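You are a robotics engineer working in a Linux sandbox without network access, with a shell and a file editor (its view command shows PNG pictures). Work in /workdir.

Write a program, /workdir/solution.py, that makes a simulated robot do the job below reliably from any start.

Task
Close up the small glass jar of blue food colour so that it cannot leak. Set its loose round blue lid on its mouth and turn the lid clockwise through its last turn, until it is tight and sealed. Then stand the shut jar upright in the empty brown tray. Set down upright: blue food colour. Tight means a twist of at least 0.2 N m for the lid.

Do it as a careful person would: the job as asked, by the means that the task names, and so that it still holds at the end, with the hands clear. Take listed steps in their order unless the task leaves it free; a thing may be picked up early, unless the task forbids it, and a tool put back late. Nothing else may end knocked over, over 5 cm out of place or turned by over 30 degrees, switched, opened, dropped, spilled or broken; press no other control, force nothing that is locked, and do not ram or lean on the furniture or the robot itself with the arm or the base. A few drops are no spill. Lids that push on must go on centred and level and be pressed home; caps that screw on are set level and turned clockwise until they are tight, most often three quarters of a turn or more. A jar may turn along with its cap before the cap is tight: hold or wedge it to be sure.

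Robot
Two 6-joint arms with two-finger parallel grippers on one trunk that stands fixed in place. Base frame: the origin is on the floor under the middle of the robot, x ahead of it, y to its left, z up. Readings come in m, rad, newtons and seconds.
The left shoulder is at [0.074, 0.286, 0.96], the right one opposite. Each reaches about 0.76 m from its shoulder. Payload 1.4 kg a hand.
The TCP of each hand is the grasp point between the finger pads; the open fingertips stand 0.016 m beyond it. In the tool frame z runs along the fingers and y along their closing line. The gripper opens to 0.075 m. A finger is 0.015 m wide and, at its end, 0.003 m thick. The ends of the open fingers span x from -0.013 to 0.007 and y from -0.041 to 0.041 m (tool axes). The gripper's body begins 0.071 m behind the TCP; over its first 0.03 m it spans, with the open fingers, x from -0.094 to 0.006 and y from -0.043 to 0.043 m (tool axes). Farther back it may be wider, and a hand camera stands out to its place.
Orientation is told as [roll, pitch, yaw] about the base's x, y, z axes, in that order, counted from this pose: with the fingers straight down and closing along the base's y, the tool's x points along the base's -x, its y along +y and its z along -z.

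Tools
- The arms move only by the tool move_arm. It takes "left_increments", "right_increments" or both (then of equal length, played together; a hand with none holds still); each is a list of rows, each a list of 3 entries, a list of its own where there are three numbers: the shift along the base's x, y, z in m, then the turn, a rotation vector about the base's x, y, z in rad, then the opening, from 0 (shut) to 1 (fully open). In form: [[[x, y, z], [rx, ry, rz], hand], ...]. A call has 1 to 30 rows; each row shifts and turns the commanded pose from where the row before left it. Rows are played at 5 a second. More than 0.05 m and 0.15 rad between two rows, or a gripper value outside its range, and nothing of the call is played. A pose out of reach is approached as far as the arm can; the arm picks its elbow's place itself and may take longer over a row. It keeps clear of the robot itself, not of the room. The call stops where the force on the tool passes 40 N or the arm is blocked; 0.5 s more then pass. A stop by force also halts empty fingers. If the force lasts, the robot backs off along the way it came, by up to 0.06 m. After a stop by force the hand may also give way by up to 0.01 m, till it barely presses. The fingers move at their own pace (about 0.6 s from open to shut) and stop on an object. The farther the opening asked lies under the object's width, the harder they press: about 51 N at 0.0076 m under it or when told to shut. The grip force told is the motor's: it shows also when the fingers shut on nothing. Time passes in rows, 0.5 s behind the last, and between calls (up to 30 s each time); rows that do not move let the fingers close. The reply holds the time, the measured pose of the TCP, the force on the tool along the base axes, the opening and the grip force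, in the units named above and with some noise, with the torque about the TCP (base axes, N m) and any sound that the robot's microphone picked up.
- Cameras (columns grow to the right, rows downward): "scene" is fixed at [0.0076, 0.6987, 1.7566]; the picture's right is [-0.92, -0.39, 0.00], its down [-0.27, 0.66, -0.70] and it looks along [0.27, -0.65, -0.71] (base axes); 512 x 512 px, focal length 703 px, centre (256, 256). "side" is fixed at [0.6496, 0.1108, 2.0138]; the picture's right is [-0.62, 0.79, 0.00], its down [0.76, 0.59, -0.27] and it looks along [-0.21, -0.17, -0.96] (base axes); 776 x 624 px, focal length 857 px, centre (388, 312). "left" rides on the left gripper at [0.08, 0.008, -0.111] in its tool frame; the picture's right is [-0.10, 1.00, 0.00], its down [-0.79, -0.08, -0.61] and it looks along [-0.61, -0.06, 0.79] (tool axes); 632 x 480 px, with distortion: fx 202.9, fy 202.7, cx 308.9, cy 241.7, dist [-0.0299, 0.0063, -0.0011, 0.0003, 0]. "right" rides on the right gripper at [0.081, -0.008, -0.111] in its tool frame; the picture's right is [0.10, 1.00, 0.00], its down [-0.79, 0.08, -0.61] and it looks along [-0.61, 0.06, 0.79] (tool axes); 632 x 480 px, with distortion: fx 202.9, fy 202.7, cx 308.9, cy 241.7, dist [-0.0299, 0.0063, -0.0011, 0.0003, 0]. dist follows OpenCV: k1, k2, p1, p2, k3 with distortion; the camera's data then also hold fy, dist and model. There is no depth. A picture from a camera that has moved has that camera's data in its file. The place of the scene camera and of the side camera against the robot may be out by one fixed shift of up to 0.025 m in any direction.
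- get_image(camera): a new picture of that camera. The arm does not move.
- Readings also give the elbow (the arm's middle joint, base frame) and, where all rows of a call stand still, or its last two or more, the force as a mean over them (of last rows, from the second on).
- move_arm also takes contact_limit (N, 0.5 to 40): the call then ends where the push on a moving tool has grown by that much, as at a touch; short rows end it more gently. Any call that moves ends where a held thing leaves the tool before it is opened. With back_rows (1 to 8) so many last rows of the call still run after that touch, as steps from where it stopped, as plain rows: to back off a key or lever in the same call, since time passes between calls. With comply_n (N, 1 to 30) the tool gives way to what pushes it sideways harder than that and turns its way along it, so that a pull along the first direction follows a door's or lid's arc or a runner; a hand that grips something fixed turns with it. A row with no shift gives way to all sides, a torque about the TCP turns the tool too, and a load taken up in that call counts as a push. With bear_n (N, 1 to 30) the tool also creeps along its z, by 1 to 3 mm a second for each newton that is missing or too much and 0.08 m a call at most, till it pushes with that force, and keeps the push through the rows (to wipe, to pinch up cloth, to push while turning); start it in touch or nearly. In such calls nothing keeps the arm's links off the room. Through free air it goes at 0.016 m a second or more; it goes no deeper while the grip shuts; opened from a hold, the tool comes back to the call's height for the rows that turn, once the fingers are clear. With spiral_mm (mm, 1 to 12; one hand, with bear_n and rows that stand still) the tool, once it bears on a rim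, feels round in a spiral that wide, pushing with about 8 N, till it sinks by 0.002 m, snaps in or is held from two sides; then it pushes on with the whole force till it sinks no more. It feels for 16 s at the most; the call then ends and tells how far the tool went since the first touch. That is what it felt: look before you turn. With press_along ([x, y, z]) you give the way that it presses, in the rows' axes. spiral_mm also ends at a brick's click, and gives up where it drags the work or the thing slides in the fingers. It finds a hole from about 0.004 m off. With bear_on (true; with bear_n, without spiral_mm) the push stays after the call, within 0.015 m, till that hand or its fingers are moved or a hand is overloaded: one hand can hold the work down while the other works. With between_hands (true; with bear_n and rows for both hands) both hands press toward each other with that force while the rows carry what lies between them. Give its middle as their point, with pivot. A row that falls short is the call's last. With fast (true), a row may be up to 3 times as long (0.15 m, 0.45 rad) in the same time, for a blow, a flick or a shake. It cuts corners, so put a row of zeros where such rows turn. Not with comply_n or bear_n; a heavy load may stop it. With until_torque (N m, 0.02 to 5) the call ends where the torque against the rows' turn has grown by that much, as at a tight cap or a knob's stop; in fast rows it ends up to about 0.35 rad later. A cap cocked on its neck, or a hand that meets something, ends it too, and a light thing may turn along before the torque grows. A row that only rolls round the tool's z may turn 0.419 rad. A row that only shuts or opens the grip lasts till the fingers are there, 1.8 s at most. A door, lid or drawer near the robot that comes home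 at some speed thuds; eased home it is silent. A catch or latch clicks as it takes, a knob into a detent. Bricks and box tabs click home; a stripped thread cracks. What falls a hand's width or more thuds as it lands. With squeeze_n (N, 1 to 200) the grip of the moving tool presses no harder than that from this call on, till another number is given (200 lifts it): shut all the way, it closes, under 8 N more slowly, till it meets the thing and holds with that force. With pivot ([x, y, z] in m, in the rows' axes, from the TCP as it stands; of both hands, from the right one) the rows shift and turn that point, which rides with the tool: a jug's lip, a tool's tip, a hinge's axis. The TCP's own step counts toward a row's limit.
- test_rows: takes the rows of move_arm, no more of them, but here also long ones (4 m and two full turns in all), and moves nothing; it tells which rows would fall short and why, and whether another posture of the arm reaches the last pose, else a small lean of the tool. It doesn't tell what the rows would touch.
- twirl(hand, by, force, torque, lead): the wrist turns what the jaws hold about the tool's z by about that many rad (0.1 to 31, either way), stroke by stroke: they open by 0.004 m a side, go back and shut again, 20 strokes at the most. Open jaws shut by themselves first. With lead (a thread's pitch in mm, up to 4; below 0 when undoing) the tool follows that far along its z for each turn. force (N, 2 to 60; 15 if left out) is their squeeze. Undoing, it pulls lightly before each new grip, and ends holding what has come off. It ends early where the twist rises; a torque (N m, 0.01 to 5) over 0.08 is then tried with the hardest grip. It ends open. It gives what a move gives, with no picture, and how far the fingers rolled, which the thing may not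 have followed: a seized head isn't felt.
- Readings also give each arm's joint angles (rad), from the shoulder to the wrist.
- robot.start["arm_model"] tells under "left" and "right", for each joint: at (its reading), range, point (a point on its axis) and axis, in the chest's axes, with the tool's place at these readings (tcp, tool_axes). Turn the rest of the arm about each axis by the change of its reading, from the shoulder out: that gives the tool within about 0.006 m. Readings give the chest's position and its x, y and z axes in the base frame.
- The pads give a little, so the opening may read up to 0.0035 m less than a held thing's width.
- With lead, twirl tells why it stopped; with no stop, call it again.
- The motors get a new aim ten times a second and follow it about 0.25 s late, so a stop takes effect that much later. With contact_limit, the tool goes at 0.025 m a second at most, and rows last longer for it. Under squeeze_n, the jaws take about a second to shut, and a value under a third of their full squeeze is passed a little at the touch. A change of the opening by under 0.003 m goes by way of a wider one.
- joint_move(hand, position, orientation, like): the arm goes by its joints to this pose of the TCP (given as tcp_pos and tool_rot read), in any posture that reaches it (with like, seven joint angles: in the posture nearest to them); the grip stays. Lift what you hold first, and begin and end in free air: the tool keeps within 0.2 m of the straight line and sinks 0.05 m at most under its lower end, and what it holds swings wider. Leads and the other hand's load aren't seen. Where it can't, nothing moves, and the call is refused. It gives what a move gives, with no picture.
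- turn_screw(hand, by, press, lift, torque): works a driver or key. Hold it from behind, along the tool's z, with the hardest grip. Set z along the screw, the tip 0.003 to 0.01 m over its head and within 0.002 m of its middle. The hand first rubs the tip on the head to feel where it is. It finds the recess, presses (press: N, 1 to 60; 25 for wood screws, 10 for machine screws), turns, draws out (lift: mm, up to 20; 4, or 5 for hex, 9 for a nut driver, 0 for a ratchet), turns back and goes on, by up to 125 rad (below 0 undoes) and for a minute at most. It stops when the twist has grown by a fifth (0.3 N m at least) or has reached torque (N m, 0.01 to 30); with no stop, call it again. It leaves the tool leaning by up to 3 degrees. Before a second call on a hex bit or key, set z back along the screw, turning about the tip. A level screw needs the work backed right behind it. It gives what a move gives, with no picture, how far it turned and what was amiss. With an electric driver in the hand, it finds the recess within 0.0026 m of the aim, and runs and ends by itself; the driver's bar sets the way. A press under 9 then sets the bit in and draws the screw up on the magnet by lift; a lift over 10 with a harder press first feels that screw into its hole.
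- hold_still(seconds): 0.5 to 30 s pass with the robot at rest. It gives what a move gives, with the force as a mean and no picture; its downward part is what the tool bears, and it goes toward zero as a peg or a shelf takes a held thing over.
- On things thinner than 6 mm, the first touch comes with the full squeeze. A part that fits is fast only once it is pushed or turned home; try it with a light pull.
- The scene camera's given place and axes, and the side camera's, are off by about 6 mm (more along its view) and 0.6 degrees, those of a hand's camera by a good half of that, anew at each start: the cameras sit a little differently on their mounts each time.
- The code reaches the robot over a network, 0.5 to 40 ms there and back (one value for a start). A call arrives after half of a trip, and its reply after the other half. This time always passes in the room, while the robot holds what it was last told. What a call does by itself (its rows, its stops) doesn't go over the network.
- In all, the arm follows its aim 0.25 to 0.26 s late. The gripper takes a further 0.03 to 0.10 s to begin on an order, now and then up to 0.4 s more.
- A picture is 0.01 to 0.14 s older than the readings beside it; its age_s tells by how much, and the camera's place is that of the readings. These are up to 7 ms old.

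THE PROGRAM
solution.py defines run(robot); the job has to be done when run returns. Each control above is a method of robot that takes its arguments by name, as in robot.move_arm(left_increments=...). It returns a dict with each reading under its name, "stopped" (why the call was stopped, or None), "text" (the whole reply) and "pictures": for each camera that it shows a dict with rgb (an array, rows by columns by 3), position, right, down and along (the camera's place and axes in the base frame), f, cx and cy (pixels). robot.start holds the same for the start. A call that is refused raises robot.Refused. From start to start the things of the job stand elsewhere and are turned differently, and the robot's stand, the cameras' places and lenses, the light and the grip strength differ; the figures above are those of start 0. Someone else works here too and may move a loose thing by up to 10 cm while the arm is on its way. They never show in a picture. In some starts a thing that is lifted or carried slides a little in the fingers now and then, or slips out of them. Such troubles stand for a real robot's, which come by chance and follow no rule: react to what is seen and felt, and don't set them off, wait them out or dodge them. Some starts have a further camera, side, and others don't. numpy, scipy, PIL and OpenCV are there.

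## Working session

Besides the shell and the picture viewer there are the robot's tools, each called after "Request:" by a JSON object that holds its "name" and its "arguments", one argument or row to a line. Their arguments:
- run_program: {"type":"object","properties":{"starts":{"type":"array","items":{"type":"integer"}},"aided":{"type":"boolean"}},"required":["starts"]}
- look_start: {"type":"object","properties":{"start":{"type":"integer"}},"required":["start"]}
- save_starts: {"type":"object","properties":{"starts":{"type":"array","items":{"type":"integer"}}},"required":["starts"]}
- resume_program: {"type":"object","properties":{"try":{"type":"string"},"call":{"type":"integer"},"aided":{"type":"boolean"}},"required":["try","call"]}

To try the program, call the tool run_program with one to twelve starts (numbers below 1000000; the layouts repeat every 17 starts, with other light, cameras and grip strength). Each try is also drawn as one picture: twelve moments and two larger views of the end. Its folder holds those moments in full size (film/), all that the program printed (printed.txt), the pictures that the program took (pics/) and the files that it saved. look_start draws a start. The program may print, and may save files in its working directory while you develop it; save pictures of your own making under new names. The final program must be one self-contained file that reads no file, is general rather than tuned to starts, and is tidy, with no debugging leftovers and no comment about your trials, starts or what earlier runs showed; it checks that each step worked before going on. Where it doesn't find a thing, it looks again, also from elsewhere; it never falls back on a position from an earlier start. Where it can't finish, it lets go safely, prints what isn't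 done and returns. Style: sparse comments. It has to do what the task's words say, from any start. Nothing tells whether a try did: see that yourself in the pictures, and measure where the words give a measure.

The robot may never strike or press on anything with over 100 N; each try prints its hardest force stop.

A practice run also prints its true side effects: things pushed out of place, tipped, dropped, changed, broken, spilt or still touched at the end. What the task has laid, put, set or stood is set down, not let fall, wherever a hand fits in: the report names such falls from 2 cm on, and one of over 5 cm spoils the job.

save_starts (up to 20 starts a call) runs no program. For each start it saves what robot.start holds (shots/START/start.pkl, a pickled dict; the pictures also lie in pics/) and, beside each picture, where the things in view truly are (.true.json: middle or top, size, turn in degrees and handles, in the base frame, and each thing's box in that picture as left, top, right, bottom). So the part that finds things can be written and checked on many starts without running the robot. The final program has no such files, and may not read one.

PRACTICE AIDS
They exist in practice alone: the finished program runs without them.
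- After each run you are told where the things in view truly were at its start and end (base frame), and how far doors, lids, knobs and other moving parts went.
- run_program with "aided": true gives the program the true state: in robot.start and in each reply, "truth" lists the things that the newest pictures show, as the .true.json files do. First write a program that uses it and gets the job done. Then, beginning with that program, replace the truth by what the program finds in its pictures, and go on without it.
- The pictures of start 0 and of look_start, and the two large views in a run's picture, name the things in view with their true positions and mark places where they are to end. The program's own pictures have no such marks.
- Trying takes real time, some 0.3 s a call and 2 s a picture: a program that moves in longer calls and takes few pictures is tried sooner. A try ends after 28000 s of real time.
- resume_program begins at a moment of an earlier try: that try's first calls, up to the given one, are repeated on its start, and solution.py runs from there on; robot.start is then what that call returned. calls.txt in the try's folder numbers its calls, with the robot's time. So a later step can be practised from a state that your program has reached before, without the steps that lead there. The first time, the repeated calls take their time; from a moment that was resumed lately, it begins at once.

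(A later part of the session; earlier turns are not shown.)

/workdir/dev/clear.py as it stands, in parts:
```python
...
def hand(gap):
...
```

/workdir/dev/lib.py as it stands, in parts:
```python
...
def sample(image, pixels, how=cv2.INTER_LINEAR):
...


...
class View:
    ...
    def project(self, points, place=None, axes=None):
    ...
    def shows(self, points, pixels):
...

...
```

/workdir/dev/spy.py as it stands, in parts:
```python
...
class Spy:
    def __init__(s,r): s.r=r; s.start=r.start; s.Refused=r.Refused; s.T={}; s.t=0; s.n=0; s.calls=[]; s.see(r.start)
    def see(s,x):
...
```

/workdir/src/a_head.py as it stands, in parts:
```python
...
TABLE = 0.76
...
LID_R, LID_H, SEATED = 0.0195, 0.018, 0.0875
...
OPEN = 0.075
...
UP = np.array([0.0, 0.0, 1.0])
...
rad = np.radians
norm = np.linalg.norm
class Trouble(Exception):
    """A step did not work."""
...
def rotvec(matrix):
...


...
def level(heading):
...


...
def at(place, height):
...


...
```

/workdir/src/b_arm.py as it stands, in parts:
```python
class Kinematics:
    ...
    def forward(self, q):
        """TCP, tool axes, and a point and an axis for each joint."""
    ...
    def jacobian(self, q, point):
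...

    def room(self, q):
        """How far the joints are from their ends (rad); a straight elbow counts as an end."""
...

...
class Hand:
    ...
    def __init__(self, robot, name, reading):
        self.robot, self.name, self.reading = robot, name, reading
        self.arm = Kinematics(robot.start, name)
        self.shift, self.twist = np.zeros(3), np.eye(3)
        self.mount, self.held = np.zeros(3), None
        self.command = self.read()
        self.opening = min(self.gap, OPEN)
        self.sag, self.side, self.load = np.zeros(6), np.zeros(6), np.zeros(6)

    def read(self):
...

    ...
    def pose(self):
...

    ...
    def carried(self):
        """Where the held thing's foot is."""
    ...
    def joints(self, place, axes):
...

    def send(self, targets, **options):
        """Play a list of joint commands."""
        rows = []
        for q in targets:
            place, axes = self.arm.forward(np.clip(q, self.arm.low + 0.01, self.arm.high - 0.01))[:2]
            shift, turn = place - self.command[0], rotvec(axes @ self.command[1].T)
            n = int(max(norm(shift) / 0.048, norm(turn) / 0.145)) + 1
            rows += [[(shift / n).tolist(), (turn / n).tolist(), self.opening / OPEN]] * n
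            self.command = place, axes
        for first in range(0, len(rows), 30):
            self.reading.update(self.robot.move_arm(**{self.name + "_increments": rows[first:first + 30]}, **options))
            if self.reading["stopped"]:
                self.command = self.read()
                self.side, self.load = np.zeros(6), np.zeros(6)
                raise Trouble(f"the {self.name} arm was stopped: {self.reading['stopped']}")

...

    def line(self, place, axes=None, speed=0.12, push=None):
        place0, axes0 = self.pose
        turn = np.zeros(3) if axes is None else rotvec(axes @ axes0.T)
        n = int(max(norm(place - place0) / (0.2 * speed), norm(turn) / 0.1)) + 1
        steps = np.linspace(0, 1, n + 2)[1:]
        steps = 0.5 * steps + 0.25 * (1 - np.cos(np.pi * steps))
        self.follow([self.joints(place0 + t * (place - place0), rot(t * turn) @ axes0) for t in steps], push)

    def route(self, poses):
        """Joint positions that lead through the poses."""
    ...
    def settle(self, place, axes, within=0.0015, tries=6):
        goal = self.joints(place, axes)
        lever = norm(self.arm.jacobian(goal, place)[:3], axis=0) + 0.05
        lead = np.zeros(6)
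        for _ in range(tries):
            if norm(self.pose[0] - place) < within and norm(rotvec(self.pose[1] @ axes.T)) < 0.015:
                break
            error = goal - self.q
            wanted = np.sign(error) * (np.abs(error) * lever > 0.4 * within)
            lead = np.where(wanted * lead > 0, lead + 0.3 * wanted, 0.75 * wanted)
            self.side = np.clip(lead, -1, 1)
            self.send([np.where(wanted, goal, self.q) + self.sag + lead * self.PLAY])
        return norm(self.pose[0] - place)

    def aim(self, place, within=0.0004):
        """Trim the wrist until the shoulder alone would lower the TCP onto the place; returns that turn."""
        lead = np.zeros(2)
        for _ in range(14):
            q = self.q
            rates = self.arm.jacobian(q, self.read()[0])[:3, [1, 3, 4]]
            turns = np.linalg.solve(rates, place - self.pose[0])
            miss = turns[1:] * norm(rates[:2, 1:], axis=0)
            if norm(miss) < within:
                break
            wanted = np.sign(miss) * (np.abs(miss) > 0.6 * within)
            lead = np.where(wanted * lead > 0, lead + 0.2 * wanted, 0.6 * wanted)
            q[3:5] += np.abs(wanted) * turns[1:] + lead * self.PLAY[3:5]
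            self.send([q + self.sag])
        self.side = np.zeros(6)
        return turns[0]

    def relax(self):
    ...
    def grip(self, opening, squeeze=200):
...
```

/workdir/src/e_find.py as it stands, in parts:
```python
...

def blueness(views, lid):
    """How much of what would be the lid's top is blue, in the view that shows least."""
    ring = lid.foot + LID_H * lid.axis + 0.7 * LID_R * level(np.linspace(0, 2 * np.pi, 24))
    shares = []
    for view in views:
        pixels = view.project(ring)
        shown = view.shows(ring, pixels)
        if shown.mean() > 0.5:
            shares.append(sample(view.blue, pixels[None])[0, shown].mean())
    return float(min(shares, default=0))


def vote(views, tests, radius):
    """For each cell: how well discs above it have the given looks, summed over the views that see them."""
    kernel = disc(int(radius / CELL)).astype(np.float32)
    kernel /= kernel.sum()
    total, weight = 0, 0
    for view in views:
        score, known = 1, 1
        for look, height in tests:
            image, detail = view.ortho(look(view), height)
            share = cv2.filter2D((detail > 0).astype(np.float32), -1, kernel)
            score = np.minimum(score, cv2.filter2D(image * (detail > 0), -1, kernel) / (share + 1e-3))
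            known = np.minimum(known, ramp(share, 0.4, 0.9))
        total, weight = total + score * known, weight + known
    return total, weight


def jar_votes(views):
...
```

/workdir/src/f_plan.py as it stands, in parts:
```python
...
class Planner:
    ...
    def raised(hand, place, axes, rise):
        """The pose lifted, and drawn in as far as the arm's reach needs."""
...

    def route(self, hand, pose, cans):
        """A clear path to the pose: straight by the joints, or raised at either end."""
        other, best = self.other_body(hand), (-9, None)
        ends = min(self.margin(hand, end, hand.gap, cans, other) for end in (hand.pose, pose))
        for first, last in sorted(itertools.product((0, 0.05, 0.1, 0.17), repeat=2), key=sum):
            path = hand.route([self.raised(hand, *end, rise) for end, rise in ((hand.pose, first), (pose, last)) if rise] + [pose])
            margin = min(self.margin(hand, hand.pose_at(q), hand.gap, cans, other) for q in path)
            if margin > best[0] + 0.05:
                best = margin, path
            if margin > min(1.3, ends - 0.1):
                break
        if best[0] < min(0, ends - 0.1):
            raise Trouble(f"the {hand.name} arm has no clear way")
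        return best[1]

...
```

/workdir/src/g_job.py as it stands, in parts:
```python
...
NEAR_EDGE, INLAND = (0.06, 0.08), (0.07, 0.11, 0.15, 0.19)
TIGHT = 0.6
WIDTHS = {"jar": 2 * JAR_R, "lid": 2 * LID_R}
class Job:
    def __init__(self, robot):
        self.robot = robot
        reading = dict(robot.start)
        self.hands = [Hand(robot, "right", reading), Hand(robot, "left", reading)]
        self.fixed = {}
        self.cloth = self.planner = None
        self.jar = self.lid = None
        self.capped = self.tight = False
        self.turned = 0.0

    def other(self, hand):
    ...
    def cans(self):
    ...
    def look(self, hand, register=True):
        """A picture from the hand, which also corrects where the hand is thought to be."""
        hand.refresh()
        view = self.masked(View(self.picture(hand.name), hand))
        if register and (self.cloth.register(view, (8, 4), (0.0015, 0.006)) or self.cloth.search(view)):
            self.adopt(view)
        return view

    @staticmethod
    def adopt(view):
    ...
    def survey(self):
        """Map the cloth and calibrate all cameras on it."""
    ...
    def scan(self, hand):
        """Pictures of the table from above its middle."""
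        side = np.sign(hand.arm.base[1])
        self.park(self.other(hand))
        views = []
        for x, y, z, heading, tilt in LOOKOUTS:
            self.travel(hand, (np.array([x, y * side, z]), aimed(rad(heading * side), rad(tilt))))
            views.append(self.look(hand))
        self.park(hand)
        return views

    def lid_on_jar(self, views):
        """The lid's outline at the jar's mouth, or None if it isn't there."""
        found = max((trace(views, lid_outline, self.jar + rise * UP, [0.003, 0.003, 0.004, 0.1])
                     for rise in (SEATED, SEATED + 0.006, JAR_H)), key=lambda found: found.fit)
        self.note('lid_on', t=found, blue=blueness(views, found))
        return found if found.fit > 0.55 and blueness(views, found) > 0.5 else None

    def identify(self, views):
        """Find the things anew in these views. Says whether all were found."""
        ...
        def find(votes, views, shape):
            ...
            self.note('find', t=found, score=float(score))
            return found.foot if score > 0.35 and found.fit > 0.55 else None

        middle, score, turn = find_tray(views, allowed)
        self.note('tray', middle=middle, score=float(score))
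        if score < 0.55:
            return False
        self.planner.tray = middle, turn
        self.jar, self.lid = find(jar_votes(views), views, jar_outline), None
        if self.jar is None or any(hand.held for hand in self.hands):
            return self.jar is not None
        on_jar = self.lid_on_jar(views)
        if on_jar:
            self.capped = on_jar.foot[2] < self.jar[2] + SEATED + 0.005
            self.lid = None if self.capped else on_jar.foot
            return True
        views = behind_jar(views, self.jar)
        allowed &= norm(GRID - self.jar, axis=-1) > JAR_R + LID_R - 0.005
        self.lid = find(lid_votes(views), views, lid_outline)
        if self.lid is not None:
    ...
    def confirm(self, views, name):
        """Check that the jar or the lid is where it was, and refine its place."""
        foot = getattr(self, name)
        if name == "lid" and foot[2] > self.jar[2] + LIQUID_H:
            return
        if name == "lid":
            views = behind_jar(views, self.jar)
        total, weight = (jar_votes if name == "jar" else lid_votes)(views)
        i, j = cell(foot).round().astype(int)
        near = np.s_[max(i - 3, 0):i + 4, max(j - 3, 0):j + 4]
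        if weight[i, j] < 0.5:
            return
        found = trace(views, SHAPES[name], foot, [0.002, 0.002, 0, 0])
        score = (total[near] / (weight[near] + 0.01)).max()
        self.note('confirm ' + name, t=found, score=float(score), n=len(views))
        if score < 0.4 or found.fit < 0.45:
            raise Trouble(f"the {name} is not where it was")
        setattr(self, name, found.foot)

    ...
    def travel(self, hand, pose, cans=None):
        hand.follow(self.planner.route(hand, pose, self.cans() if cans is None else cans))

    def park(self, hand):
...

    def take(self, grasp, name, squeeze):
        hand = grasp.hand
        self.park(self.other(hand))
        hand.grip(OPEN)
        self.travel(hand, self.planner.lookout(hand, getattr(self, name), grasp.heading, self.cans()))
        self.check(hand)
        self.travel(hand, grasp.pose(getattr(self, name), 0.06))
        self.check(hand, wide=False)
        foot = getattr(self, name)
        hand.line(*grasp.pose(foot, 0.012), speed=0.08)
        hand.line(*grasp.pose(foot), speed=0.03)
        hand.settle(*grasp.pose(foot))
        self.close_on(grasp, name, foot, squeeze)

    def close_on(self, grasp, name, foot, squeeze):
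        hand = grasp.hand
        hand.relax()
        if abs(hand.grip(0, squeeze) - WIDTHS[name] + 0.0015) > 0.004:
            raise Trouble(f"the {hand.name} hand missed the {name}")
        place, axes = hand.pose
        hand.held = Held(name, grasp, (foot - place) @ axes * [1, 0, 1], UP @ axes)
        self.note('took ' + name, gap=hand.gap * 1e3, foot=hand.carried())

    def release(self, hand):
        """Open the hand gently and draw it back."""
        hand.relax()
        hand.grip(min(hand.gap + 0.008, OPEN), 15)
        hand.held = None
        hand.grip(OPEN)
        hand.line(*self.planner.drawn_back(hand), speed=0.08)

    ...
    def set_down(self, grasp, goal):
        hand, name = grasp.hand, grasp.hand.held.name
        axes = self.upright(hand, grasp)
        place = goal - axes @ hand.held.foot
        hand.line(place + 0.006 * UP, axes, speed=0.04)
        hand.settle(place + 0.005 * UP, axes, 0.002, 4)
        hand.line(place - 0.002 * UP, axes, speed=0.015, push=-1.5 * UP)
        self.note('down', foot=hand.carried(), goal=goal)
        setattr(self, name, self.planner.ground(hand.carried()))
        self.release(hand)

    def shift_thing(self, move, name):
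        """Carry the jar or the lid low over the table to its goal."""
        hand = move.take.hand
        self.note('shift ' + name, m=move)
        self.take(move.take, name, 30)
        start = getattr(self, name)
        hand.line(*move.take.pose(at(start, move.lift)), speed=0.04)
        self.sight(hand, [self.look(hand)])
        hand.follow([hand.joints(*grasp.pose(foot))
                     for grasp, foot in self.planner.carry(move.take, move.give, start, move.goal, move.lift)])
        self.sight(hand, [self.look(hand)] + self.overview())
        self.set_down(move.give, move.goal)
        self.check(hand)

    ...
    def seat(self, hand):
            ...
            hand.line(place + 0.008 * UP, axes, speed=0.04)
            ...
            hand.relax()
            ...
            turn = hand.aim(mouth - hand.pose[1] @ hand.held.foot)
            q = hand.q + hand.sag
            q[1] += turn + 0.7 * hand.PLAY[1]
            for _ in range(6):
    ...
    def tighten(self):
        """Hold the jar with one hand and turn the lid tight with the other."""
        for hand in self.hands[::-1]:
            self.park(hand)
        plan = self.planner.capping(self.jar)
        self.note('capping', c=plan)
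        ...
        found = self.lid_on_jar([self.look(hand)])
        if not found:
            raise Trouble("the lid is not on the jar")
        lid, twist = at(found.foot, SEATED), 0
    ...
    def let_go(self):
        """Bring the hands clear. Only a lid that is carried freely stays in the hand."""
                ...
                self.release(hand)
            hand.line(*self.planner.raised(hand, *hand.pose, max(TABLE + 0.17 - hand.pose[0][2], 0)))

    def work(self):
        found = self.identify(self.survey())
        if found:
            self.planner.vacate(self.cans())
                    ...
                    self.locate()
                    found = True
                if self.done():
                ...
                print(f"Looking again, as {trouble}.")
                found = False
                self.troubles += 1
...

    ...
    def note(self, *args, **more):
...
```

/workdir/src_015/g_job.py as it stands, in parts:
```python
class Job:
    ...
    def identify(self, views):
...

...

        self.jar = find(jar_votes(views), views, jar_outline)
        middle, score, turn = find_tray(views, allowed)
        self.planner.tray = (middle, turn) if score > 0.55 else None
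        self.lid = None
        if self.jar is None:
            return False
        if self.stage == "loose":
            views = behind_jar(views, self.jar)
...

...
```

View /workdir/v/s.png

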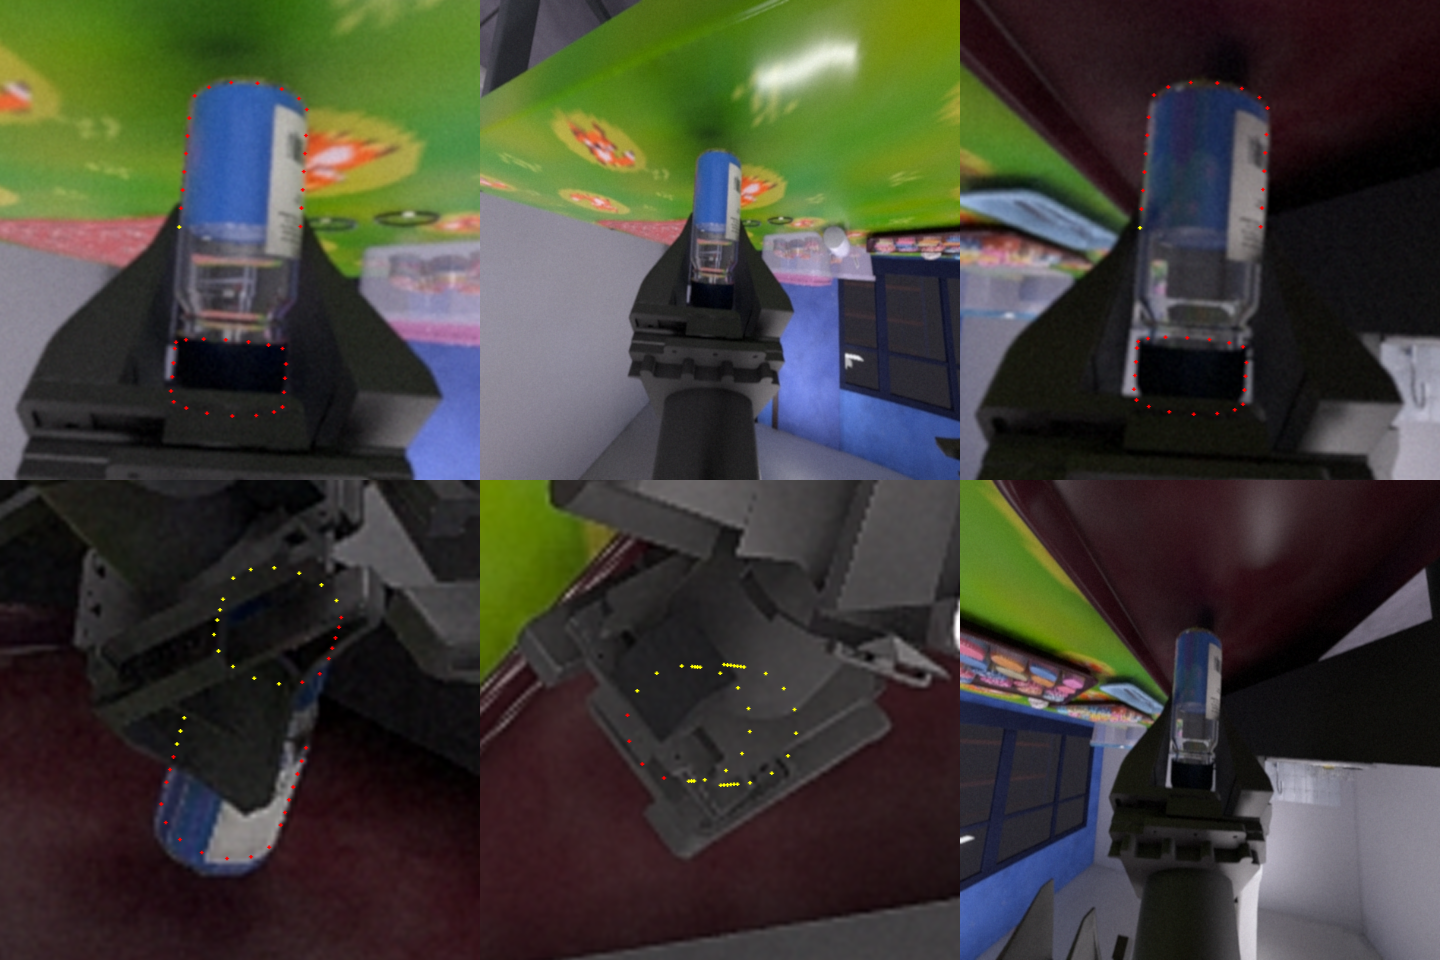

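```bash
cd /workdir; cat > dev/ed.py <<'E'
def sub(p,*pairs):
    p='/workdir/src/'+p; s=open(p).read()
    for a,b in zip(pairs[::2],pairs[1::2]):
        assert s.count(a)==1,(s.count(a),a); s=s.replace(a,b)
    open(p,'w').write(s)
def between(p,a,b,new):
    p='/workdir/src/'+p; s=open(p).read(); i=s.index(a); j=s.index(b,i+1) if b else len(s)
    open(p,'w').write(s[:i]+new+s[j:])
E
cat > dev/e.py <<'E'
from ed import *
between('b_arm.py','    def send(self','    def line(self','''    def send(self, targets, push=None):
        """Play joint positions, led so that the arm bears its load and pushes with a force at the TCP."""
        force, rows = self.weight * UP + (0 if push is None else push), []
        for q in targets:
            q = q + self.sag + force @ self.arm.jacobian(q, self.arm.forward(q)[0])[:3] / self.STIFFNESS
            place, axes = self.arm.forward(np.clip(q, self.arm.low + 0.01, self.arm.high - 0.01))[:2]
            shift, turn = place - self.command[0], rotvec(axes @ self.command[1].T)
            n = int(max(norm(shift) / 0.048, norm(turn) / 0.145)) + 1
            rows += [[(shift / n).tolist(), (turn / n).tolist(), self.opening / OPEN]] * n
            self.command = place, axes
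        for first in range(0, len(rows), 30):
            self.reading.update(self.robot.move_arm(**{self.name + "_increments": rows[first:first + 30]}))
            if self.reading["stopped"]:
                self.command, self.side = self.read(), np.zeros(6)
                raise Trouble(f"the {self.name} arm was stopped: {self.reading['stopped']}")

    def follow(self, path, push=None):
        """Go along joint positions, leading each joint by its friction."""
        start = last = self.q
        targets = []
        for q in path:
            if self.arm.room(q) < -0.03:
                raise Trouble(f"a pose is out of the {self.name} arm's reach")
            self.side = np.clip(0.7 * self.side + (q - last) / rad(0.25), -1, 1)
            targets.append(q + self.side * self.PLAY)
            last = q
        self.send(targets, push)
        if push is None:
            steady = (np.abs(self.side) > 0.95) & (np.abs(last - start) > rad(1.5))
            self.sag += 0.5 * steady * np.clip(last - self.q, -0.02, 0.02)

    def lower(self, reach):
        """Go straight down until something bears the hand; says whether it did."""
        place, axes = self.pose
        heights = [place[2]]
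        for drop in np.arange(0.003, reach + 0.012, 0.003):
            self.follow([self.joints(place - drop * UP, axes)], np.zeros(3))
            heights.append(self.pose[0][2])
            if len(heights) > 4 and heights[-4] - heights[-1] < 0.002:
                return True
        return False

''')
sub('b_arm.py',"self.sag, self.side, self.load = np.zeros(6), np.zeros(6), np.zeros(6)","self.sag, self.side, self.weight = np.zeros(6), np.zeros(6), 0.0",
"np.where(wanted, goal, self.q) + self.sag + lead","np.where(wanted, goal, self.q) + lead",
"self.send([q + self.sag])","self.send([q])",
'''        self.side, self.load = np.zeros(6), np.zeros(6)
        self.send([self.q + self.sag])''','''        self.side = np.zeros(6)
        self.send([self.q])''')
between('e_find.py','def blueness','def vote(','''def blueness(views, lid):
    """How much of what would be the lid is blue, in a typical view."""
    shares = []
    for view in views:
        toward = view.place - lid.foot
        around = LID_R * level(np.arctan2(toward[1], toward[0]) + np.linspace(-1, 1, 9))
        points = lid.foot + np.vstack([around + rise * LID_H * lid.axis for rise in (0.3, 0.7)]
                                      + [part * around + LID_H * lid.axis for part in (0.6, -0.6)])
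        pixels = view.project(points)
        shown = view.shows(points, pixels)
        if shown.mean() > 0.5:
            shares.append(sample(view.blue, pixels[None])[0, shown].mean())
    return float(np.median(shares)) if shares else 0.0


''')
sub('f_plan.py','''    def route(self, hand, pose, cans):''','''    def route(self, hand, pose, cans, least=0):''',
"sorted(itertools.product((0, 0.05, 0.1, 0.17), repeat=2), key=sum):","sorted(itertools.product((0, 0.05, 0.1, 0.17), repeat=2),\n                                  key=lambda rises: sum(rises) + 3 * max(least - rises[0], 0)):")
sub('g_job.py',"t=found, blue=blueness(views, found))","t=found, blue=blueness(views, found), views=views[:3])",
"found.fit > 0.55 and blueness(views, found) > 0.5","found.fit > 0.55 and blueness(views, found) > 0.2",
'''        self.jar, self.lid = find(jar_votes(views), views, jar_outline), None
        if self.jar is None or any(hand.held for hand in self.hands):
            return self.jar is not None
''','''        jar = find(jar_votes(views), views, jar_outline)
        if jar is None:
            return False
        self.jar, self.lid = jar, None
        if any(hand.held for hand in self.hands):
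            return True
''',
'''        self.park(self.other(hand))
        views = []
''','''        self.park_both()
        views = []
''',
'''        hand.follow(self.planner.route(hand, pose, self.cans() if cans is None else cans))
''','''        rise = 0 if self.found else TABLE + 0.16 - hand.pose[0][2]
        hand.follow(self.planner.route(hand, pose, self.cans() if cans is None else cans, rise))
''',
'''    def take(self, grasp, name, squeeze):''','''    def park_both(self):
        upper, lower = sorted(self.hands, key=lambda hand: -hand.pose[0][2])
        try:
            self.park(upper)
        except Trouble:
            self.park(lower)
            self.park(upper)
        self.park(lower)

    def take(self, grasp, name, squeeze):''',
'''        hand.relax()
        hand.grip(min(hand.gap + 0.008, OPEN), 15)''','''        hand.weight = 0
        hand.relax()
        hand.grip(min(hand.gap + 0.008, OPEN), 15)''',
'''        hand.line(place + 0.006 * UP, axes, speed=0.04)
        hand.settle(place + 0.005 * UP, axes, 0.002, 4)
        hand.line(place - 0.002 * UP, axes, speed=0.015, push=-1.5 * UP)
        self.note('down', foot=hand.carried(), goal=goal)
''','''        hand.line(place + 0.01 * UP, axes, speed=0.04)
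        hand.settle(place + 0.01 * UP, axes, 0.003, 3)
        ok = hand.lower(0.03)
        self.note('down', foot=hand.carried(), goal=goal, ok=ok)
''',
'''        hand.line(*move.take.pose(at(start, move.lift)), speed=0.04)
''','''        hand.weight = JAR_WEIGHT * (name == "jar")
        hand.line(*move.take.pose(at(start, move.lift)), speed=0.04)
        hand.settle(*move.take.pose(at(start, move.lift)), 0.003, 3)
''',
"q = hand.q + hand.sag\n","q = hand.q\n",
'''        for hand in self.hands[::-1]:
            self.park(hand)
        plan =''','''        self.park_both()
        plan =''',
'''        for hand in self.hands[::-1]:
            self.park(hand)
        move =''','''        self.park_both()
        move =''',
'''            hand.line(*self.planner.raised(hand, *hand.pose, max(TABLE + 0.17 - hand.pose[0][2], 0)))
''','',
"                hand.held = None\n            if hand.held and","                hand.held, hand.weight = None, 0\n            if hand.held and",
"self.capped = self.tight = False","self.found = self.capped = self.tight = False",
"        found = self.identify(self.survey())\n        if found:","        self.found = self.identify(self.survey())\n        if self.found:",
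"                if not found:\n                    self.let_go()","                if not self.found:\n                    self.let_go()",
"                    found = True","                    self.found = True",
"                found = False","                self.found = False",
"            self.adopt(view)\n        return view","            self.adopt(view)\n            self.robot.regs.append((hand.name, self.robot.n, hand.q, hand.shift, rotvec(hand.twist), view.quality, hand.weight))\n        return view",
"TIGHT = 0.6","TIGHT, JAR_WEIGHT = 0.6, 1.4",
"        self.note('confirm ' + name, t=found, score=float(score), n=len(views))","        self.note('confirm ' + name, t=found, score=float(score), n=len(views), views=views if len(views) == 1 else None)")
E
python3 dev/e.py; sed -i 's/s.calls=\[\];/s.calls=[]; s.regs=[];/; s/pickle.dump(spy.calls,open(.calls.pkl.,.wb.))/&; pickle.dump(spy.regs,open("regs.pkl","wb"))/' dev/spy.py; sh dev/mk.sh dev/r3.py; python3 -c "import solution"
```

```text
(no output)
```

Request:
{"name": "run_program", "arguments": {
  "starts": [0,1,2,3,4,5,6,7],
  "aided": true
}}

```text
start 0: the program ran to its end; ended at 499 s after 436 calls; force stops 0; side effects: none; picture: runs/017_start0/film.png
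truly, at the start (base frame, m): blue food colour jar middle [0.51, -0.165, 0.81], turned -102.0 degrees; rack tray top [0.273, 0.127, 0.763], turned -153.0 degrees; spare tray middle [0.273, 0.127, 0.768], turned -153.0 degrees; lid middle [0.587, -0.177, 0.769], turned -45.0 degrees; leaf jelly middle [0.429, 0.379, 0.773]; hair tie middle [0.634, 0.076, 0.762]; leaf jelly middle [0.394, 0.395, 0.773]; leaf jelly middle [0.465, 0.373, 0.773]; tall cup middle [0.598, 0.258, 0.783], turned 156.0 degrees; leaf jelly middle [0.498, 0.357, 0.773]; dessert fork middle [0.263, 0.43, 0.767], turned -43.0 degrees; leaf jelly middle [0.532, 0.349, 0.773]
truly, at the end (base frame, m): blue food colour jar middle [0.513, -0.183, 0.81], turned -105.0 degrees; rack tray top [0.273, 0.127, 0.763], turned -153.0 degrees; lid middle [0.513, -0.183, 0.854], turned 108.0 degrees; hair tie middle [0.634, 0.076, 0.762]; hair tie middle [0.7, 0.038, 0.762]; spare tray middle [0.273, 0.127, 0.768], turned -153.0 degrees
Looking again, as the right hand missed the lid.
Looking again, as the lid did not come tight in its last turn.
Looking again, as the lid did not come tight in its last turn.
Looking again, as the lid did not come tight in its last turn.
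Looking again, as the lid did not come tight in its last turn.
FAILED Trouble('the lid did not come tight in its last turn')

start 1: the program ran to its end; ended at 182 s after 156 calls; force stops 0; side effects: none; picture: runs/017_start1/film.png
truly, at the start (base frame, m): blue food colour jar middle [0.465, 0.071, 0.81], turned -33.0 degrees; rack tray top [0.336, 0.244, 0.763], turned -136.0 degrees; spare tray middle [0.336, 0.244, 0.768], turned -136.0 degrees; lid middle [0.622, -0.071, 0.769], turned -45.0 degrees; hair tie crimp middle [0.653, 0.165, 0.762], turned -45.0 degrees; leaf jelly middle [0.465, 0.485, 0.773]; leaf jelly middle [0.43, 0.501, 0.773]; hair tie middle [0.67, 0.182, 0.762]; leaf jelly middle [0.5, 0.478, 0.773]; tall cup middle [0.634, 0.364, 0.783], turned 156.0 degrees; dessert fork middle [0.298, 0.536, 0.767], turned -43.0 degrees; leaf jelly middle [0.533, 0.463, 0.773]
truly, at the end (base frame, m): blue food colour jar middle [0.465, 0.071, 0.81], turned -33.0 degrees; rack tray top [0.336, 0.244, 0.763], turned -136.0 degrees; lid middle [0.465, 0.071, 0.857], turned -24.0 degrees; spare tray middle [0.336, 0.244, 0.768], turned -136.0 degrees; hair tie crimp middle [0.653, 0.165, 0.762], turned -45.0 degrees; hair tie middle [0.67, 0.182, 0.762]; leaf jelly middle [0.43, 0.501, 0.773]; leaf jelly middle [0.465, 0.485, 0.773]; dessert fork middle [0.298, 0.536, 0.767], turned -43.0 degrees; leaf jelly middle [0.5, 0.478, 0.773]; fork tray middle [0.298, 0.552, 0.768], turned -44.0 degrees; leaf jelly middle [0.533, 0.463, 0.773]; leaf jelly middle [0.475, 0.527, 0.773]; hair tie middle [0.735, 0.144, 0.762]; leaf jelly middle [0.445, 0.549, 0.773]; dessert fork middle [0.297, 0.569, 0.767], turned 137.0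 degrees
Looking again, as the jar is not where it was.
Looking again, as the jar is not where it was.
Looking again, as the jar is not where it was.
Looking again, as the jar is not where it was.
Looking again, as the jar is not where it was.
FAILED Trouble('the jar is not where it was')

start 2: the program ran to its end; ended at 183 s after 139 calls; force stops 0; side effects: none; picture: runs/017_start2/film.png
truly, at the start (base frame, m): blue food colour jar middle [0.588, -0.049, 0.81], turned -137.0 degrees; rack tray top [0.42, 0.143, 0.763], turned -64.0 degrees; spare tray middle [0.42, 0.143, 0.768], turned -64.0 degrees; lid middle [0.658, -0.106, 0.769], turned -45.0 degrees; leaf jelly middle [0.465, 0.465, 0.773]; leaf jelly middle [0.5, 0.45, 0.773]; dessert fork middle [0.334, 0.501, 0.767], turned -43.0 degrees; hair tie crimp middle [0.689, 0.13, 0.762], turned -45.0 degrees; leaf jelly middle [0.536, 0.443, 0.773]; fork tray middle [0.333, 0.517, 0.768], turned -44.0 degrees; leaf jelly middle [0.569, 0.428, 0.773]
truly, at the end (base frame, m): blue food colour jar middle [0.588, -0.049, 0.81], turned -137.0 degrees; rack tray top [0.42, 0.143, 0.763], turned -64.0 degrees; lid middle [0.658, -0.106, 0.769], turned -45.0 degrees; hair tie crimp middle [0.689, 0.13, 0.762], turned -45.0 degrees; spare tray middle [0.42, 0.143, 0.768], turned -64.0 degrees; hair tie crimp middle [0.755, 0.093, 0.762], turned -45.0 degrees; hair tie middle [0.705, 0.146, 0.762]; dessert fork middle [0.334, 0.501, 0.767], turned -43.0 degrees; leaf jelly middle [0.465, 0.465, 0.773]; fork tray middle [0.333, 0.517, 0.768], turned -44.0 degrees; hair tie middle [0.771, 0.109, 0.762]; leaf jelly middle [0.5, 0.45, 0.773]; dessert fork middle [0.333,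 0.534, 0.767], turned 137.0 degrees; leaf jelly middle [0.536, 0.443, 0.773]; leaf jelly middle [0.481, 0.513, 0.773]; leaf jelly middle [0.51, 0.491, 0.773]
Looking again, as the jar is not where it was.
Looking again, as the jar is not where it was.
Looking again, as the jar is not where it was.
Looking again, as the jar is not where it was.
Looking again, as the jar is not where it was.
FAILED Trouble('the jar is not where it was')

start 3: the program ran to its end; ended at 136 s after 119 calls; force stops 0; side effects: none; picture: runs/017_start3/film.png
truly, at the start (base frame, m): blue food colour jar middle [0.579, -0.084, 0.81], turned 128.0 degrees; rack tray top [0.39, 0.112, 0.763], turned 51.0 degrees; spare tray middle [0.39, 0.112, 0.768], turned 51.0 degrees; lid middle [0.552, -0.141, 0.769], turned -45.0 degrees; hair tie crimp middle [0.583, 0.095, 0.762], turned -45.0 degrees; hair tie middle [0.599, 0.111, 0.762]; tall cup middle [0.563, 0.293, 0.783], turned 156.0 degrees; leaf jelly middle [0.394, 0.414, 0.773]; leaf jelly middle [0.463, 0.393, 0.773]; leaf jelly middle [0.43, 0.408, 0.773]; leaf jelly middle [0.359, 0.43, 0.773]; leaf jelly middle [0.497, 0.384, 0.773]; hair tie crimp middle [0.648, 0.057, 0.762], turned -45.0 degrees; cup lid middle [0.582, 0.352, 0.785], turned 156.0 degrees; leaf jelly middle [0.404, 0.456, 0.773]; hair tie middle [0.665, 0.073, 0.762]
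truly, at the end (base frame, m): blue food colour jar middle [0.579, -0.084, 0.81], turned 128.0 degrees; rack tray top [0.39, 0.112, 0.763], turned 51.0 degrees; lid middle [0.552, -0.141, 0.769], turned -45.0 degrees; leaf jelly middle [0.359, 0.43, 0.773]; leaf jelly middle [0.394, 0.414, 0.773]; leaf jelly middle [0.43, 0.408, 0.773]; leaf jelly middle [0.404, 0.456, 0.773]; hair tie crimp middle [0.648, 0.057, 0.762], turned -45.0 degrees; leaf jelly middle [0.463, 0.393, 0.773]; leaf jelly middle [0.375, 0.478, 0.773]; leaf jelly middle [0.439, 0.451, 0.773]; hair tie crimp middle [0.583, 0.095, 0.762], turned -45.0 degrees; dessert fork middle [0.228, 0.465, 0.767], turned -43.0 degrees; leaf jelly middle [0.497, 0.384, 0.773]; leaf jelly middle [0.475, 0.433, 0.773]; hair tie middle [0.665, 0.073, 0.762]
Looking again, as the lid is not where it was.
Looking again, as the lid is not where it was.
Looking again, as the lid is not where it was.
Looking again, as the lid is not where it was.
Looking again, as the lid is not where it was.
FAILED Trouble('the lid is not where it was')

start 4: the program ran to its end; ended at 121 s after 101 calls; force stops 0; side effects: none; picture: runs/017_start4/film.png
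truly, at the start (base frame, m): blue food colour jar middle [0.552, -0.165, 0.81], turned -92.0 degrees; rack tray top [0.32, 0.11, 0.763], turned -124.0 degrees; spare tray middle [0.32, 0.11, 0.768], turned -124.0 degrees; lid middle [0.622, -0.212, 0.769], turned -45.0 degrees; leaf jelly middle [0.43, 0.359, 0.773]; leaf jelly middle [0.465, 0.344, 0.773]; dessert fork middle [0.298, 0.395, 0.767], turned -43.0 degrees; leaf jelly middle [0.5, 0.337, 0.773]; fork tray middle [0.298, 0.411, 0.768], turned -44.0 degrees; leaf jelly middle [0.533, 0.322, 0.773]; tall cup middle [0.634, 0.222, 0.783], turned 156.0 degrees; hair tie middle [0.67, 0.04, 0.762]; dessert fork middle [0.297, 0.427, 0.767], turned 137.0 degrees
truly, at the end (base frame, m): blue food colour jar middle [0.552, -0.165, 0.81], turned -92.0 degrees; rack tray top [0.32, 0.11, 0.763], turned -124.0 degrees; lid middle [0.622, -0.212, 0.769], turned -45.0 degrees; dessert fork middle [0.298, 0.395, 0.767], turned -43.0 degrees; fork tray middle [0.298, 0.411, 0.768], turned -44.0 degrees; leaf jelly middle [0.43, 0.359, 0.773]; dessert fork middle [0.297, 0.427, 0.767], turned 137.0 degrees; leaf jelly middle [0.465, 0.344, 0.773]; leaf jelly middle [0.445, 0.407, 0.773]; leaf jelly middle [0.475, 0.385, 0.773]; leaf jelly middle [0.5, 0.337, 0.773]; hair tie middle [0.67, 0.04, 0.762]; blossom jelly middle [0.467, 0.452, 0.771]; rose jelly middle [0.336, 0.522, 0.773]; leaf jelly middle [0.51, 0.38, 0.773]; leaf jelly middle [0.533, 0.322, 0.773]
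Looking again, as the jar is not where it was.
Looking again, as the jar is not where it was.
Looking again, as the jar is not where it was.
Looking again, as the jar is not where it was.
Looking again, as the jar is not where it was.
FAILED Trouble('the jar is not where it was')

start 5: the program ran to its end; ended at 195 s after 159 calls; force stops 0; side effects: none; picture: runs/017_start5/film.png
truly, at the start (base frame, m): blue food colour jar middle [0.562, 0.106, 0.81], turned 147.0 degrees; rack tray top [0.345, 0.191, 0.763], turned 53.0 degrees; spare tray middle [0.345, 0.191, 0.768], turned 53.0 degrees; leaf jelly middle [0.465, 0.466, 0.773]; leaf jelly middle [0.5, 0.45, 0.773]; dessert fork middle [0.334, 0.501, 0.767], turned -43.0 degrees; leaf jelly middle [0.536, 0.443, 0.773]; leaf jelly middle [0.569, 0.428, 0.773]; fork tray middle [0.333, 0.517, 0.768], turned -44.0 degrees; leaf jelly middle [0.51, 0.492, 0.773]; leaf jelly middle [0.603, 0.419, 0.773]; tall cup middle [0.669, 0.329, 0.783], turned 156.0 degrees; dessert fork middle [0.332, 0.534, 0.767], turned 137.0 degrees; leaf jelly middle [0.481, 0.514, 0.773]; leaf jelly middle [0.545, 0.486, 0.773]; leaf jelly middle [0.581, 0.469, 0.773]
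truly, at the end (base frame, m): blue food colour jar middle [0.562, 0.106, 0.81], turned 147.0 degrees; rack tray top [0.345, 0.191, 0.763], turned 53.0 degrees; lid middle [0.599, -0.102, 0.769], turned -43.0 degrees; spare tray middle [0.345, 0.191, 0.768], turned 53.0 degrees; dessert fork middle [0.334, 0.501, 0.767], turned -43.0 degrees; leaf jelly middle [0.465, 0.466, 0.773]; fork tray middle [0.333, 0.517, 0.768], turned -44.0 degrees; hair tie middle [0.705, 0.147, 0.762]; leaf jelly middle [0.5, 0.45, 0.773]; dessert fork middle [0.332, 0.534, 0.767], turned 137.0 degrees; hair tie middle [0.771, 0.109, 0.762]; leaf jelly middle [0.536, 0.443, 0.773]; leaf jelly middle [0.481, 0.514, 0.773]; leaf jelly middle [0.51, 0.492, 0.773]; leaf jelly middle [0.569, 0.428, 0.773]; leaf jelly middle [0.545, 0.486, 0.773]
Looking again, as a pose is out of the right arm's reach.
Looking again, as the jar is not where it was.
Looking again, as the jar is not where it was.
Looking again, as the jar is not where it was.
Looking again, as the jar is not where it was.
FAILED Trouble('the jar is not where it was')

start 6: the program ran to its end; ended at 385 s after 343 calls; force stops 0; side effects: none; picture: runs/017_start6/film.png
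truly, at the start (base frame, m): blue food colour jar middle [0.532, -0.077, 0.81], turned -25.0 degrees; rack tray top [0.288, 0.164, 0.763], turned 35.0 degrees; spare tray middle [0.288, 0.164, 0.768], turned 35.0 degrees; lid middle [0.658, -0.177, 0.769], turned -45.0 degrees; dessert fork middle [0.334, 0.43, 0.767], turned -43.0 degrees; leaf jelly middle [0.465, 0.395, 0.773]; fork tray middle [0.333, 0.446, 0.768], turned -44.0 degrees; leaf jelly middle [0.5, 0.379, 0.773]
truly, at the end (base frame, m): blue food colour jar middle [0.519, -0.101, 0.81], turned -14.0 degrees; rack tray top [0.288, 0.164, 0.763], turned 35.0 degrees; lid middle [0.519, -0.101, 0.855], turned 112.0 degrees; hair tie crimp middle [0.689, 0.059, 0.762], turned -45.0 degrees; spare tray middle [0.288, 0.164, 0.768], turned 35.0 degrees; hair tie middle [0.705, 0.076, 0.762]; hair tie crimp middle [0.755, 0.022, 0.762], turned -45.0 degrees; hair tie middle [0.771, 0.038, 0.762]; tall cup middle [0.669, 0.258, 0.783], turned 156.0 degrees
Looking again, as the right hand missed the lid.
Looking again, as the left arm has no clear way.
Looking again, as the left arm has no clear way.
Looking again, as the left arm has no clear way.
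Looking again, as the left arm has no clear way.
FAILED Trouble('the left arm has no clear way')

start 7: the program ran to its end; ended at 202 s after 169 calls; force stops 0; side effects: none; picture: runs/017_start7/film.png
truly, at the start (base frame, m): blue food colour jar middle [0.631, -0.083, 0.81], turned -102.0 degrees; rack tray top [0.301, 0.135, 0.763], turned -38.0 degrees; spare tray middle [0.301, 0.135, 0.768], turned -38.0 degrees; lid middle [0.552, -0.141, 0.769], turned -45.0 degrees; hair tie middle [0.599, 0.111, 0.762]; tall cup middle [0.563, 0.293, 0.783], turned 156.0 degrees; leaf jelly middle [0.394, 0.414, 0.773]; leaf jelly middle [0.463, 0.393, 0.773]; leaf jelly middle [0.43, 0.408, 0.773]; leaf jelly middle [0.359, 0.43, 0.773]; leaf jelly middle [0.497, 0.384, 0.773]; cup lid middle [0.582, 0.352, 0.785], turned 156.0 degrees; leaf jelly middle [0.404, 0.456, 0.773]; hair tie middle [0.665, 0.073, 0.762]; leaf jelly middle [0.475, 0.433, 0.773]; leaf jelly middle [0.439, 0.451, 0.773]
truly, at the end (base frame, m): blue food colour jar middle [0.631, -0.083, 0.81], turned -102.0 degrees; rack tray top [0.301, 0.135, 0.763], turned -38.0 degrees; lid middle [0.552, -0.141, 0.769], turned -45.0 degrees; leaf jelly middle [0.394, 0.414, 0.773]; hair tie crimp middle [0.648, 0.057, 0.762], turned -45.0 degrees; hair tie crimp middle [0.583, 0.095, 0.762], turned -45.0 degrees; leaf jelly middle [0.43, 0.408, 0.773]; leaf jelly middle [0.404, 0.456, 0.773]; leaf jelly middle [0.463, 0.393, 0.773]; hair tie middle [0.665, 0.073, 0.762]; hair tie middle [0.599, 0.111, 0.762]; leaf jelly middle [0.439, 0.451, 0.773]; dessert fork middle [0.228, 0.465, 0.767], turned -43.0 degrees; leaf jelly middle [0.497, 0.384, 0.773]; leaf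 jelly middle [0.475, 0.433, 0.773]; fork tray middle [0.227, 0.482, 0.768], turned -44.0 degrees
Looking again, as the jar is not where it was.
Looking again, as the jar is not where it was.
Looking again, as the jar is not where it was.
Looking again, as the jar is not where it was.
Looking again, as the jar is not where it was.
FAILED Trouble('the jar is not where it was')
```

```bash
cd /workdir; for s in 1 2 3 4 5 7; do echo "== $s"; grep -B3 -m2 '^>>' runs/017_start$s/notes.txt | cut -c1-160; done
```

```text
== 1
28 #22 shift jar m=(0.57 r+43/48 r+40/48 [466.  40. 760.] 0.01) | J [465  71 810] y-33 t0 L [622 -71 769] y-45 t0
46 #28 confirm jar t=[465.7  74.1 760. ] ax[-0. -0.] f0.74 score=0.82 n=3 | J [465  71 810] y-33 t0 L [622 -71 769] y-45 t0
51 #31 confirm jar t=[465.7  73.5 760. ] ax[ 0. -0.] f0.85 score=0.28 n=1 | J [465  71 810] y-33 t0 L [622 -71 769] y-45 t0
>> Looking again, as the jar is not where it was.
--
107 #94 probe depth=[-959. -281. -620.] | J [465  71 810] y-33 t0 L [465  71 869] y-25 t1
107 #95 probe depth=[-2.2 -0.6 -6.7] | J [465  71 810] y-33 t0 L [464  70 863] y-25 t2
113 #101 confirm jar t=[467.3  76.4 760. ] ax[ 0. -0.] f0.93 score=0.15 n=1 | J [465  71 810] y-33 t0 L [465  71 857] y-24 t0
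>> Looking again, as the jar is not where it was.
== 2
45 #28 confirm jar t=[588.9 -43.2 760. ] ax[0. 0.] f0.93 score=0.84 n=3 | J [588 -49 810] y-137 t0 L [ 658 -106  769] y-45 t0
45 #28 confirm lid t=[ 655.2 -103.   760. ] ax[ 0. -0.] f0.89 score=0.93 n=3 | J [588 -49 810] y-137 t0 L [ 658 -106  769] y-45 t0
49 #31 confirm jar t=[593.3 -40.7 760. ] ax[0. 0.] f0.93 score=0.22 n=1 | J [588 -49 810] y-137 t0 L [ 658 -106  769] y-45 t0
>> Looking again, as the jar is not where it was.
--
79 #55 confirm jar t=[589.1 -42.9 760. ] ax[0. 0.] f0.85 score=0.85 n=3 | J [588 -49 810] y-137 t0 L [ 658 -106  769] y-45 t0
79 #55 confirm lid t=[ 655.1 -102.9  760. ] ax[ 0. -0.] f0.93 score=0.93 n=3 | J [588 -49 810] y-137 t0 L [ 658 -106  769] y-45 t0
83 #58 confirm jar t=[591.6 -41.2 760. ] ax[0. 0.] f0.70 score=0.22 n=1 | J [588 -49 810] y-137 t0 L [ 658 -106  769] y-45 t0
>> Looking again, as the jar is not where it was.
== 3
43 #28 confirm lid t=[ 553.4 -140.9  760. ] ax[-0.  0.] f0.70 score=0.47 n=3 | J [579 -84 810] y128 t0 L [ 552 -141  769] y-45 t0
47 #31 confirm jar t=[581.5 -82.4 760. ] ax[-0.  0.] f0.97 score=0.79 n=1 | J [579 -84 810] y128 t0 L [ 552 -141  769] y-45 t0
47 #31 confirm lid t=[ 553.5 -140.7  760. ] ax[0. 0.] f0.67 score=0.31 n=1 | J [579 -84 810] y128 t0 L [ 552 -141  769] y-45 t0
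>> Looking again, as the lid is not where it was.
--
57 #45 confirm lid t=[ 553.2 -140.9  760. ] ax[-0.  0.] f0.75 score=0.44 n=3 | J [579 -84 810] y128 t0 L [ 552 -141  769] y-45 t0
61 #48 confirm jar t=[581.4 -82.9 760. ] ax[-0.  0.] f0.88 score=0.84 n=1 | J [579 -84 810] y128 t0 L [ 552 -141  769] y-45 t0
61 #48 confirm lid t=[ 553.6 -140.8  760. ] ax[0. 0.] f0.71 score=0.28 n=1 | J [579 -84 810] y128 t0 L [ 552 -141  769] y-45 t0
>> Looking again, as the lid is not where it was.
== 4
43 #28 confirm jar t=[ 553.6 -166.4  760. ] ax[0. 0.] f0.49 score=0.79 n=3 | J [ 552 -165  810] y-92 t0 L [ 622 -212  769] y-45 t0
43 #28 confirm lid t=[ 620.5 -215.1  760. ] ax[0. 0.] f0.83 score=0.93 n=3 | J [ 552 -165  810] y-92 t0 L [ 622 -212  769] y-45 t0
48 #31 confirm jar t=[ 553.7 -167.2  760. ] ax[ 0. -0.] f0.75 score=0.34 n=1 | J [ 552 -165  810] y-92 t0 L [ 622 -212  769] y-45 t0
>> Looking again, as the jar is not where it was.
--
60 #45 confirm jar t=[ 550.  -168.7  760. ] ax[ 0. -0.] f0.53 score=0.80 n=3 | J [ 552 -165  810] y-92 t0 L [ 622 -212  769] y-45 t0
60 #45 confirm lid t=[ 620.6 -215.3  760. ] ax[0. 0.] f0.88 score=0.93 n=3 | J [ 552 -165  810] y-92 t0 L [ 622 -212  769] y-45 t0
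65 #48 confirm jar t=[ 551.5 -168.2  760. ] ax[-0.  0.] f0.75 score=0.34 n=1 | J [ 552 -165  810] y-92 t0 L [ 622 -212  769] y-45 t0
>> Looking again, as the jar is not where it was.
== 5
47 #31 confirm jar t=[565.9 109.5 760. ] ax[-0.  0.] f0.65 score=0.52 n=1 | J [562 106 810] y147 t0 L [ 658 -106  769] y-45 t0
47 #31 confirm lid t=[ 662.1 -107.5  760. ] ax[0. 0.] f0.95 score=0.95 n=1 | J [562 106 810] y147 t0 L [ 658 -106  769] y-45 t0
54 #36 took lid gap=38.10 foot=[ 662. -108.  760.] | J [562 106 810] y147 t0 L [ 658 -107  769] y-45 t0
>> Looking again, as a pose is out of the right arm's reach.
--
94 #71 seating m=(0 None None None None) | J [562 106 810] y147 t0 L [ 599 -102  769] y-43 t0
94 #71 shift jar m=(0.58 l-10/56 l-83/56 [534. -29. 760.] 0.01) | J [562 106 810] y147 t0 L [ 599 -102  769] y-43 t0
104 #78 confirm jar t=[736.4 180.9 760. ] ax[-0. -0.] f0.23 score=0.00 n=3 | J [562 106 810] y147 t0 L [ 599 -102  769] y-43 t0
>> Looking again, as the jar is not where it was.
== 7
43 #28 confirm jar t=[635.7 -78.9 760. ] ax[-0.  0.] f0.47 score=0.41 n=3 | J [631 -83 810] y-102 t0 L [ 552 -141  769] y-45 t0
43 #28 confirm lid t=[ 554.2 -139.4  760. ] ax[ 0. -0.] f1.00 score=0.94 n=3 | J [631 -83 810] y-102 t0 L [ 552 -141  769] y-45 t0
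46 #31 confirm jar t=[636.1 -78.1 760. ] ax[0. 0.] f0.90 score=0.00 n=1 | J [631 -83 810] y-102 t0 L [ 552 -141  769] y-45 t0
>> Looking again, as the jar is not where it was.
--
77 #58 find t=[ 554.3 -139.1  760. ] ax[ 0. -0.] f0.95 score=0.80 | J [631 -83 810] y-102 t0 L [ 552 -141  769] y-45 t0
77 #58 seating m=(0.94 r+18/36 r+21/36 [635. -79. 860.] 0.12) | J [631 -83 810] y-102 t0 L [ 552 -141  769] y-45 t0
84 #64 confirm jar t=[636. -79. 760.] ax[0. 0.] f0.37 score=0.41 n=3 | J [631 -83 810] y-102 t0 L [ 552 -141  769] y-45 t0
>> Looking again, as the jar is not where it was.
```

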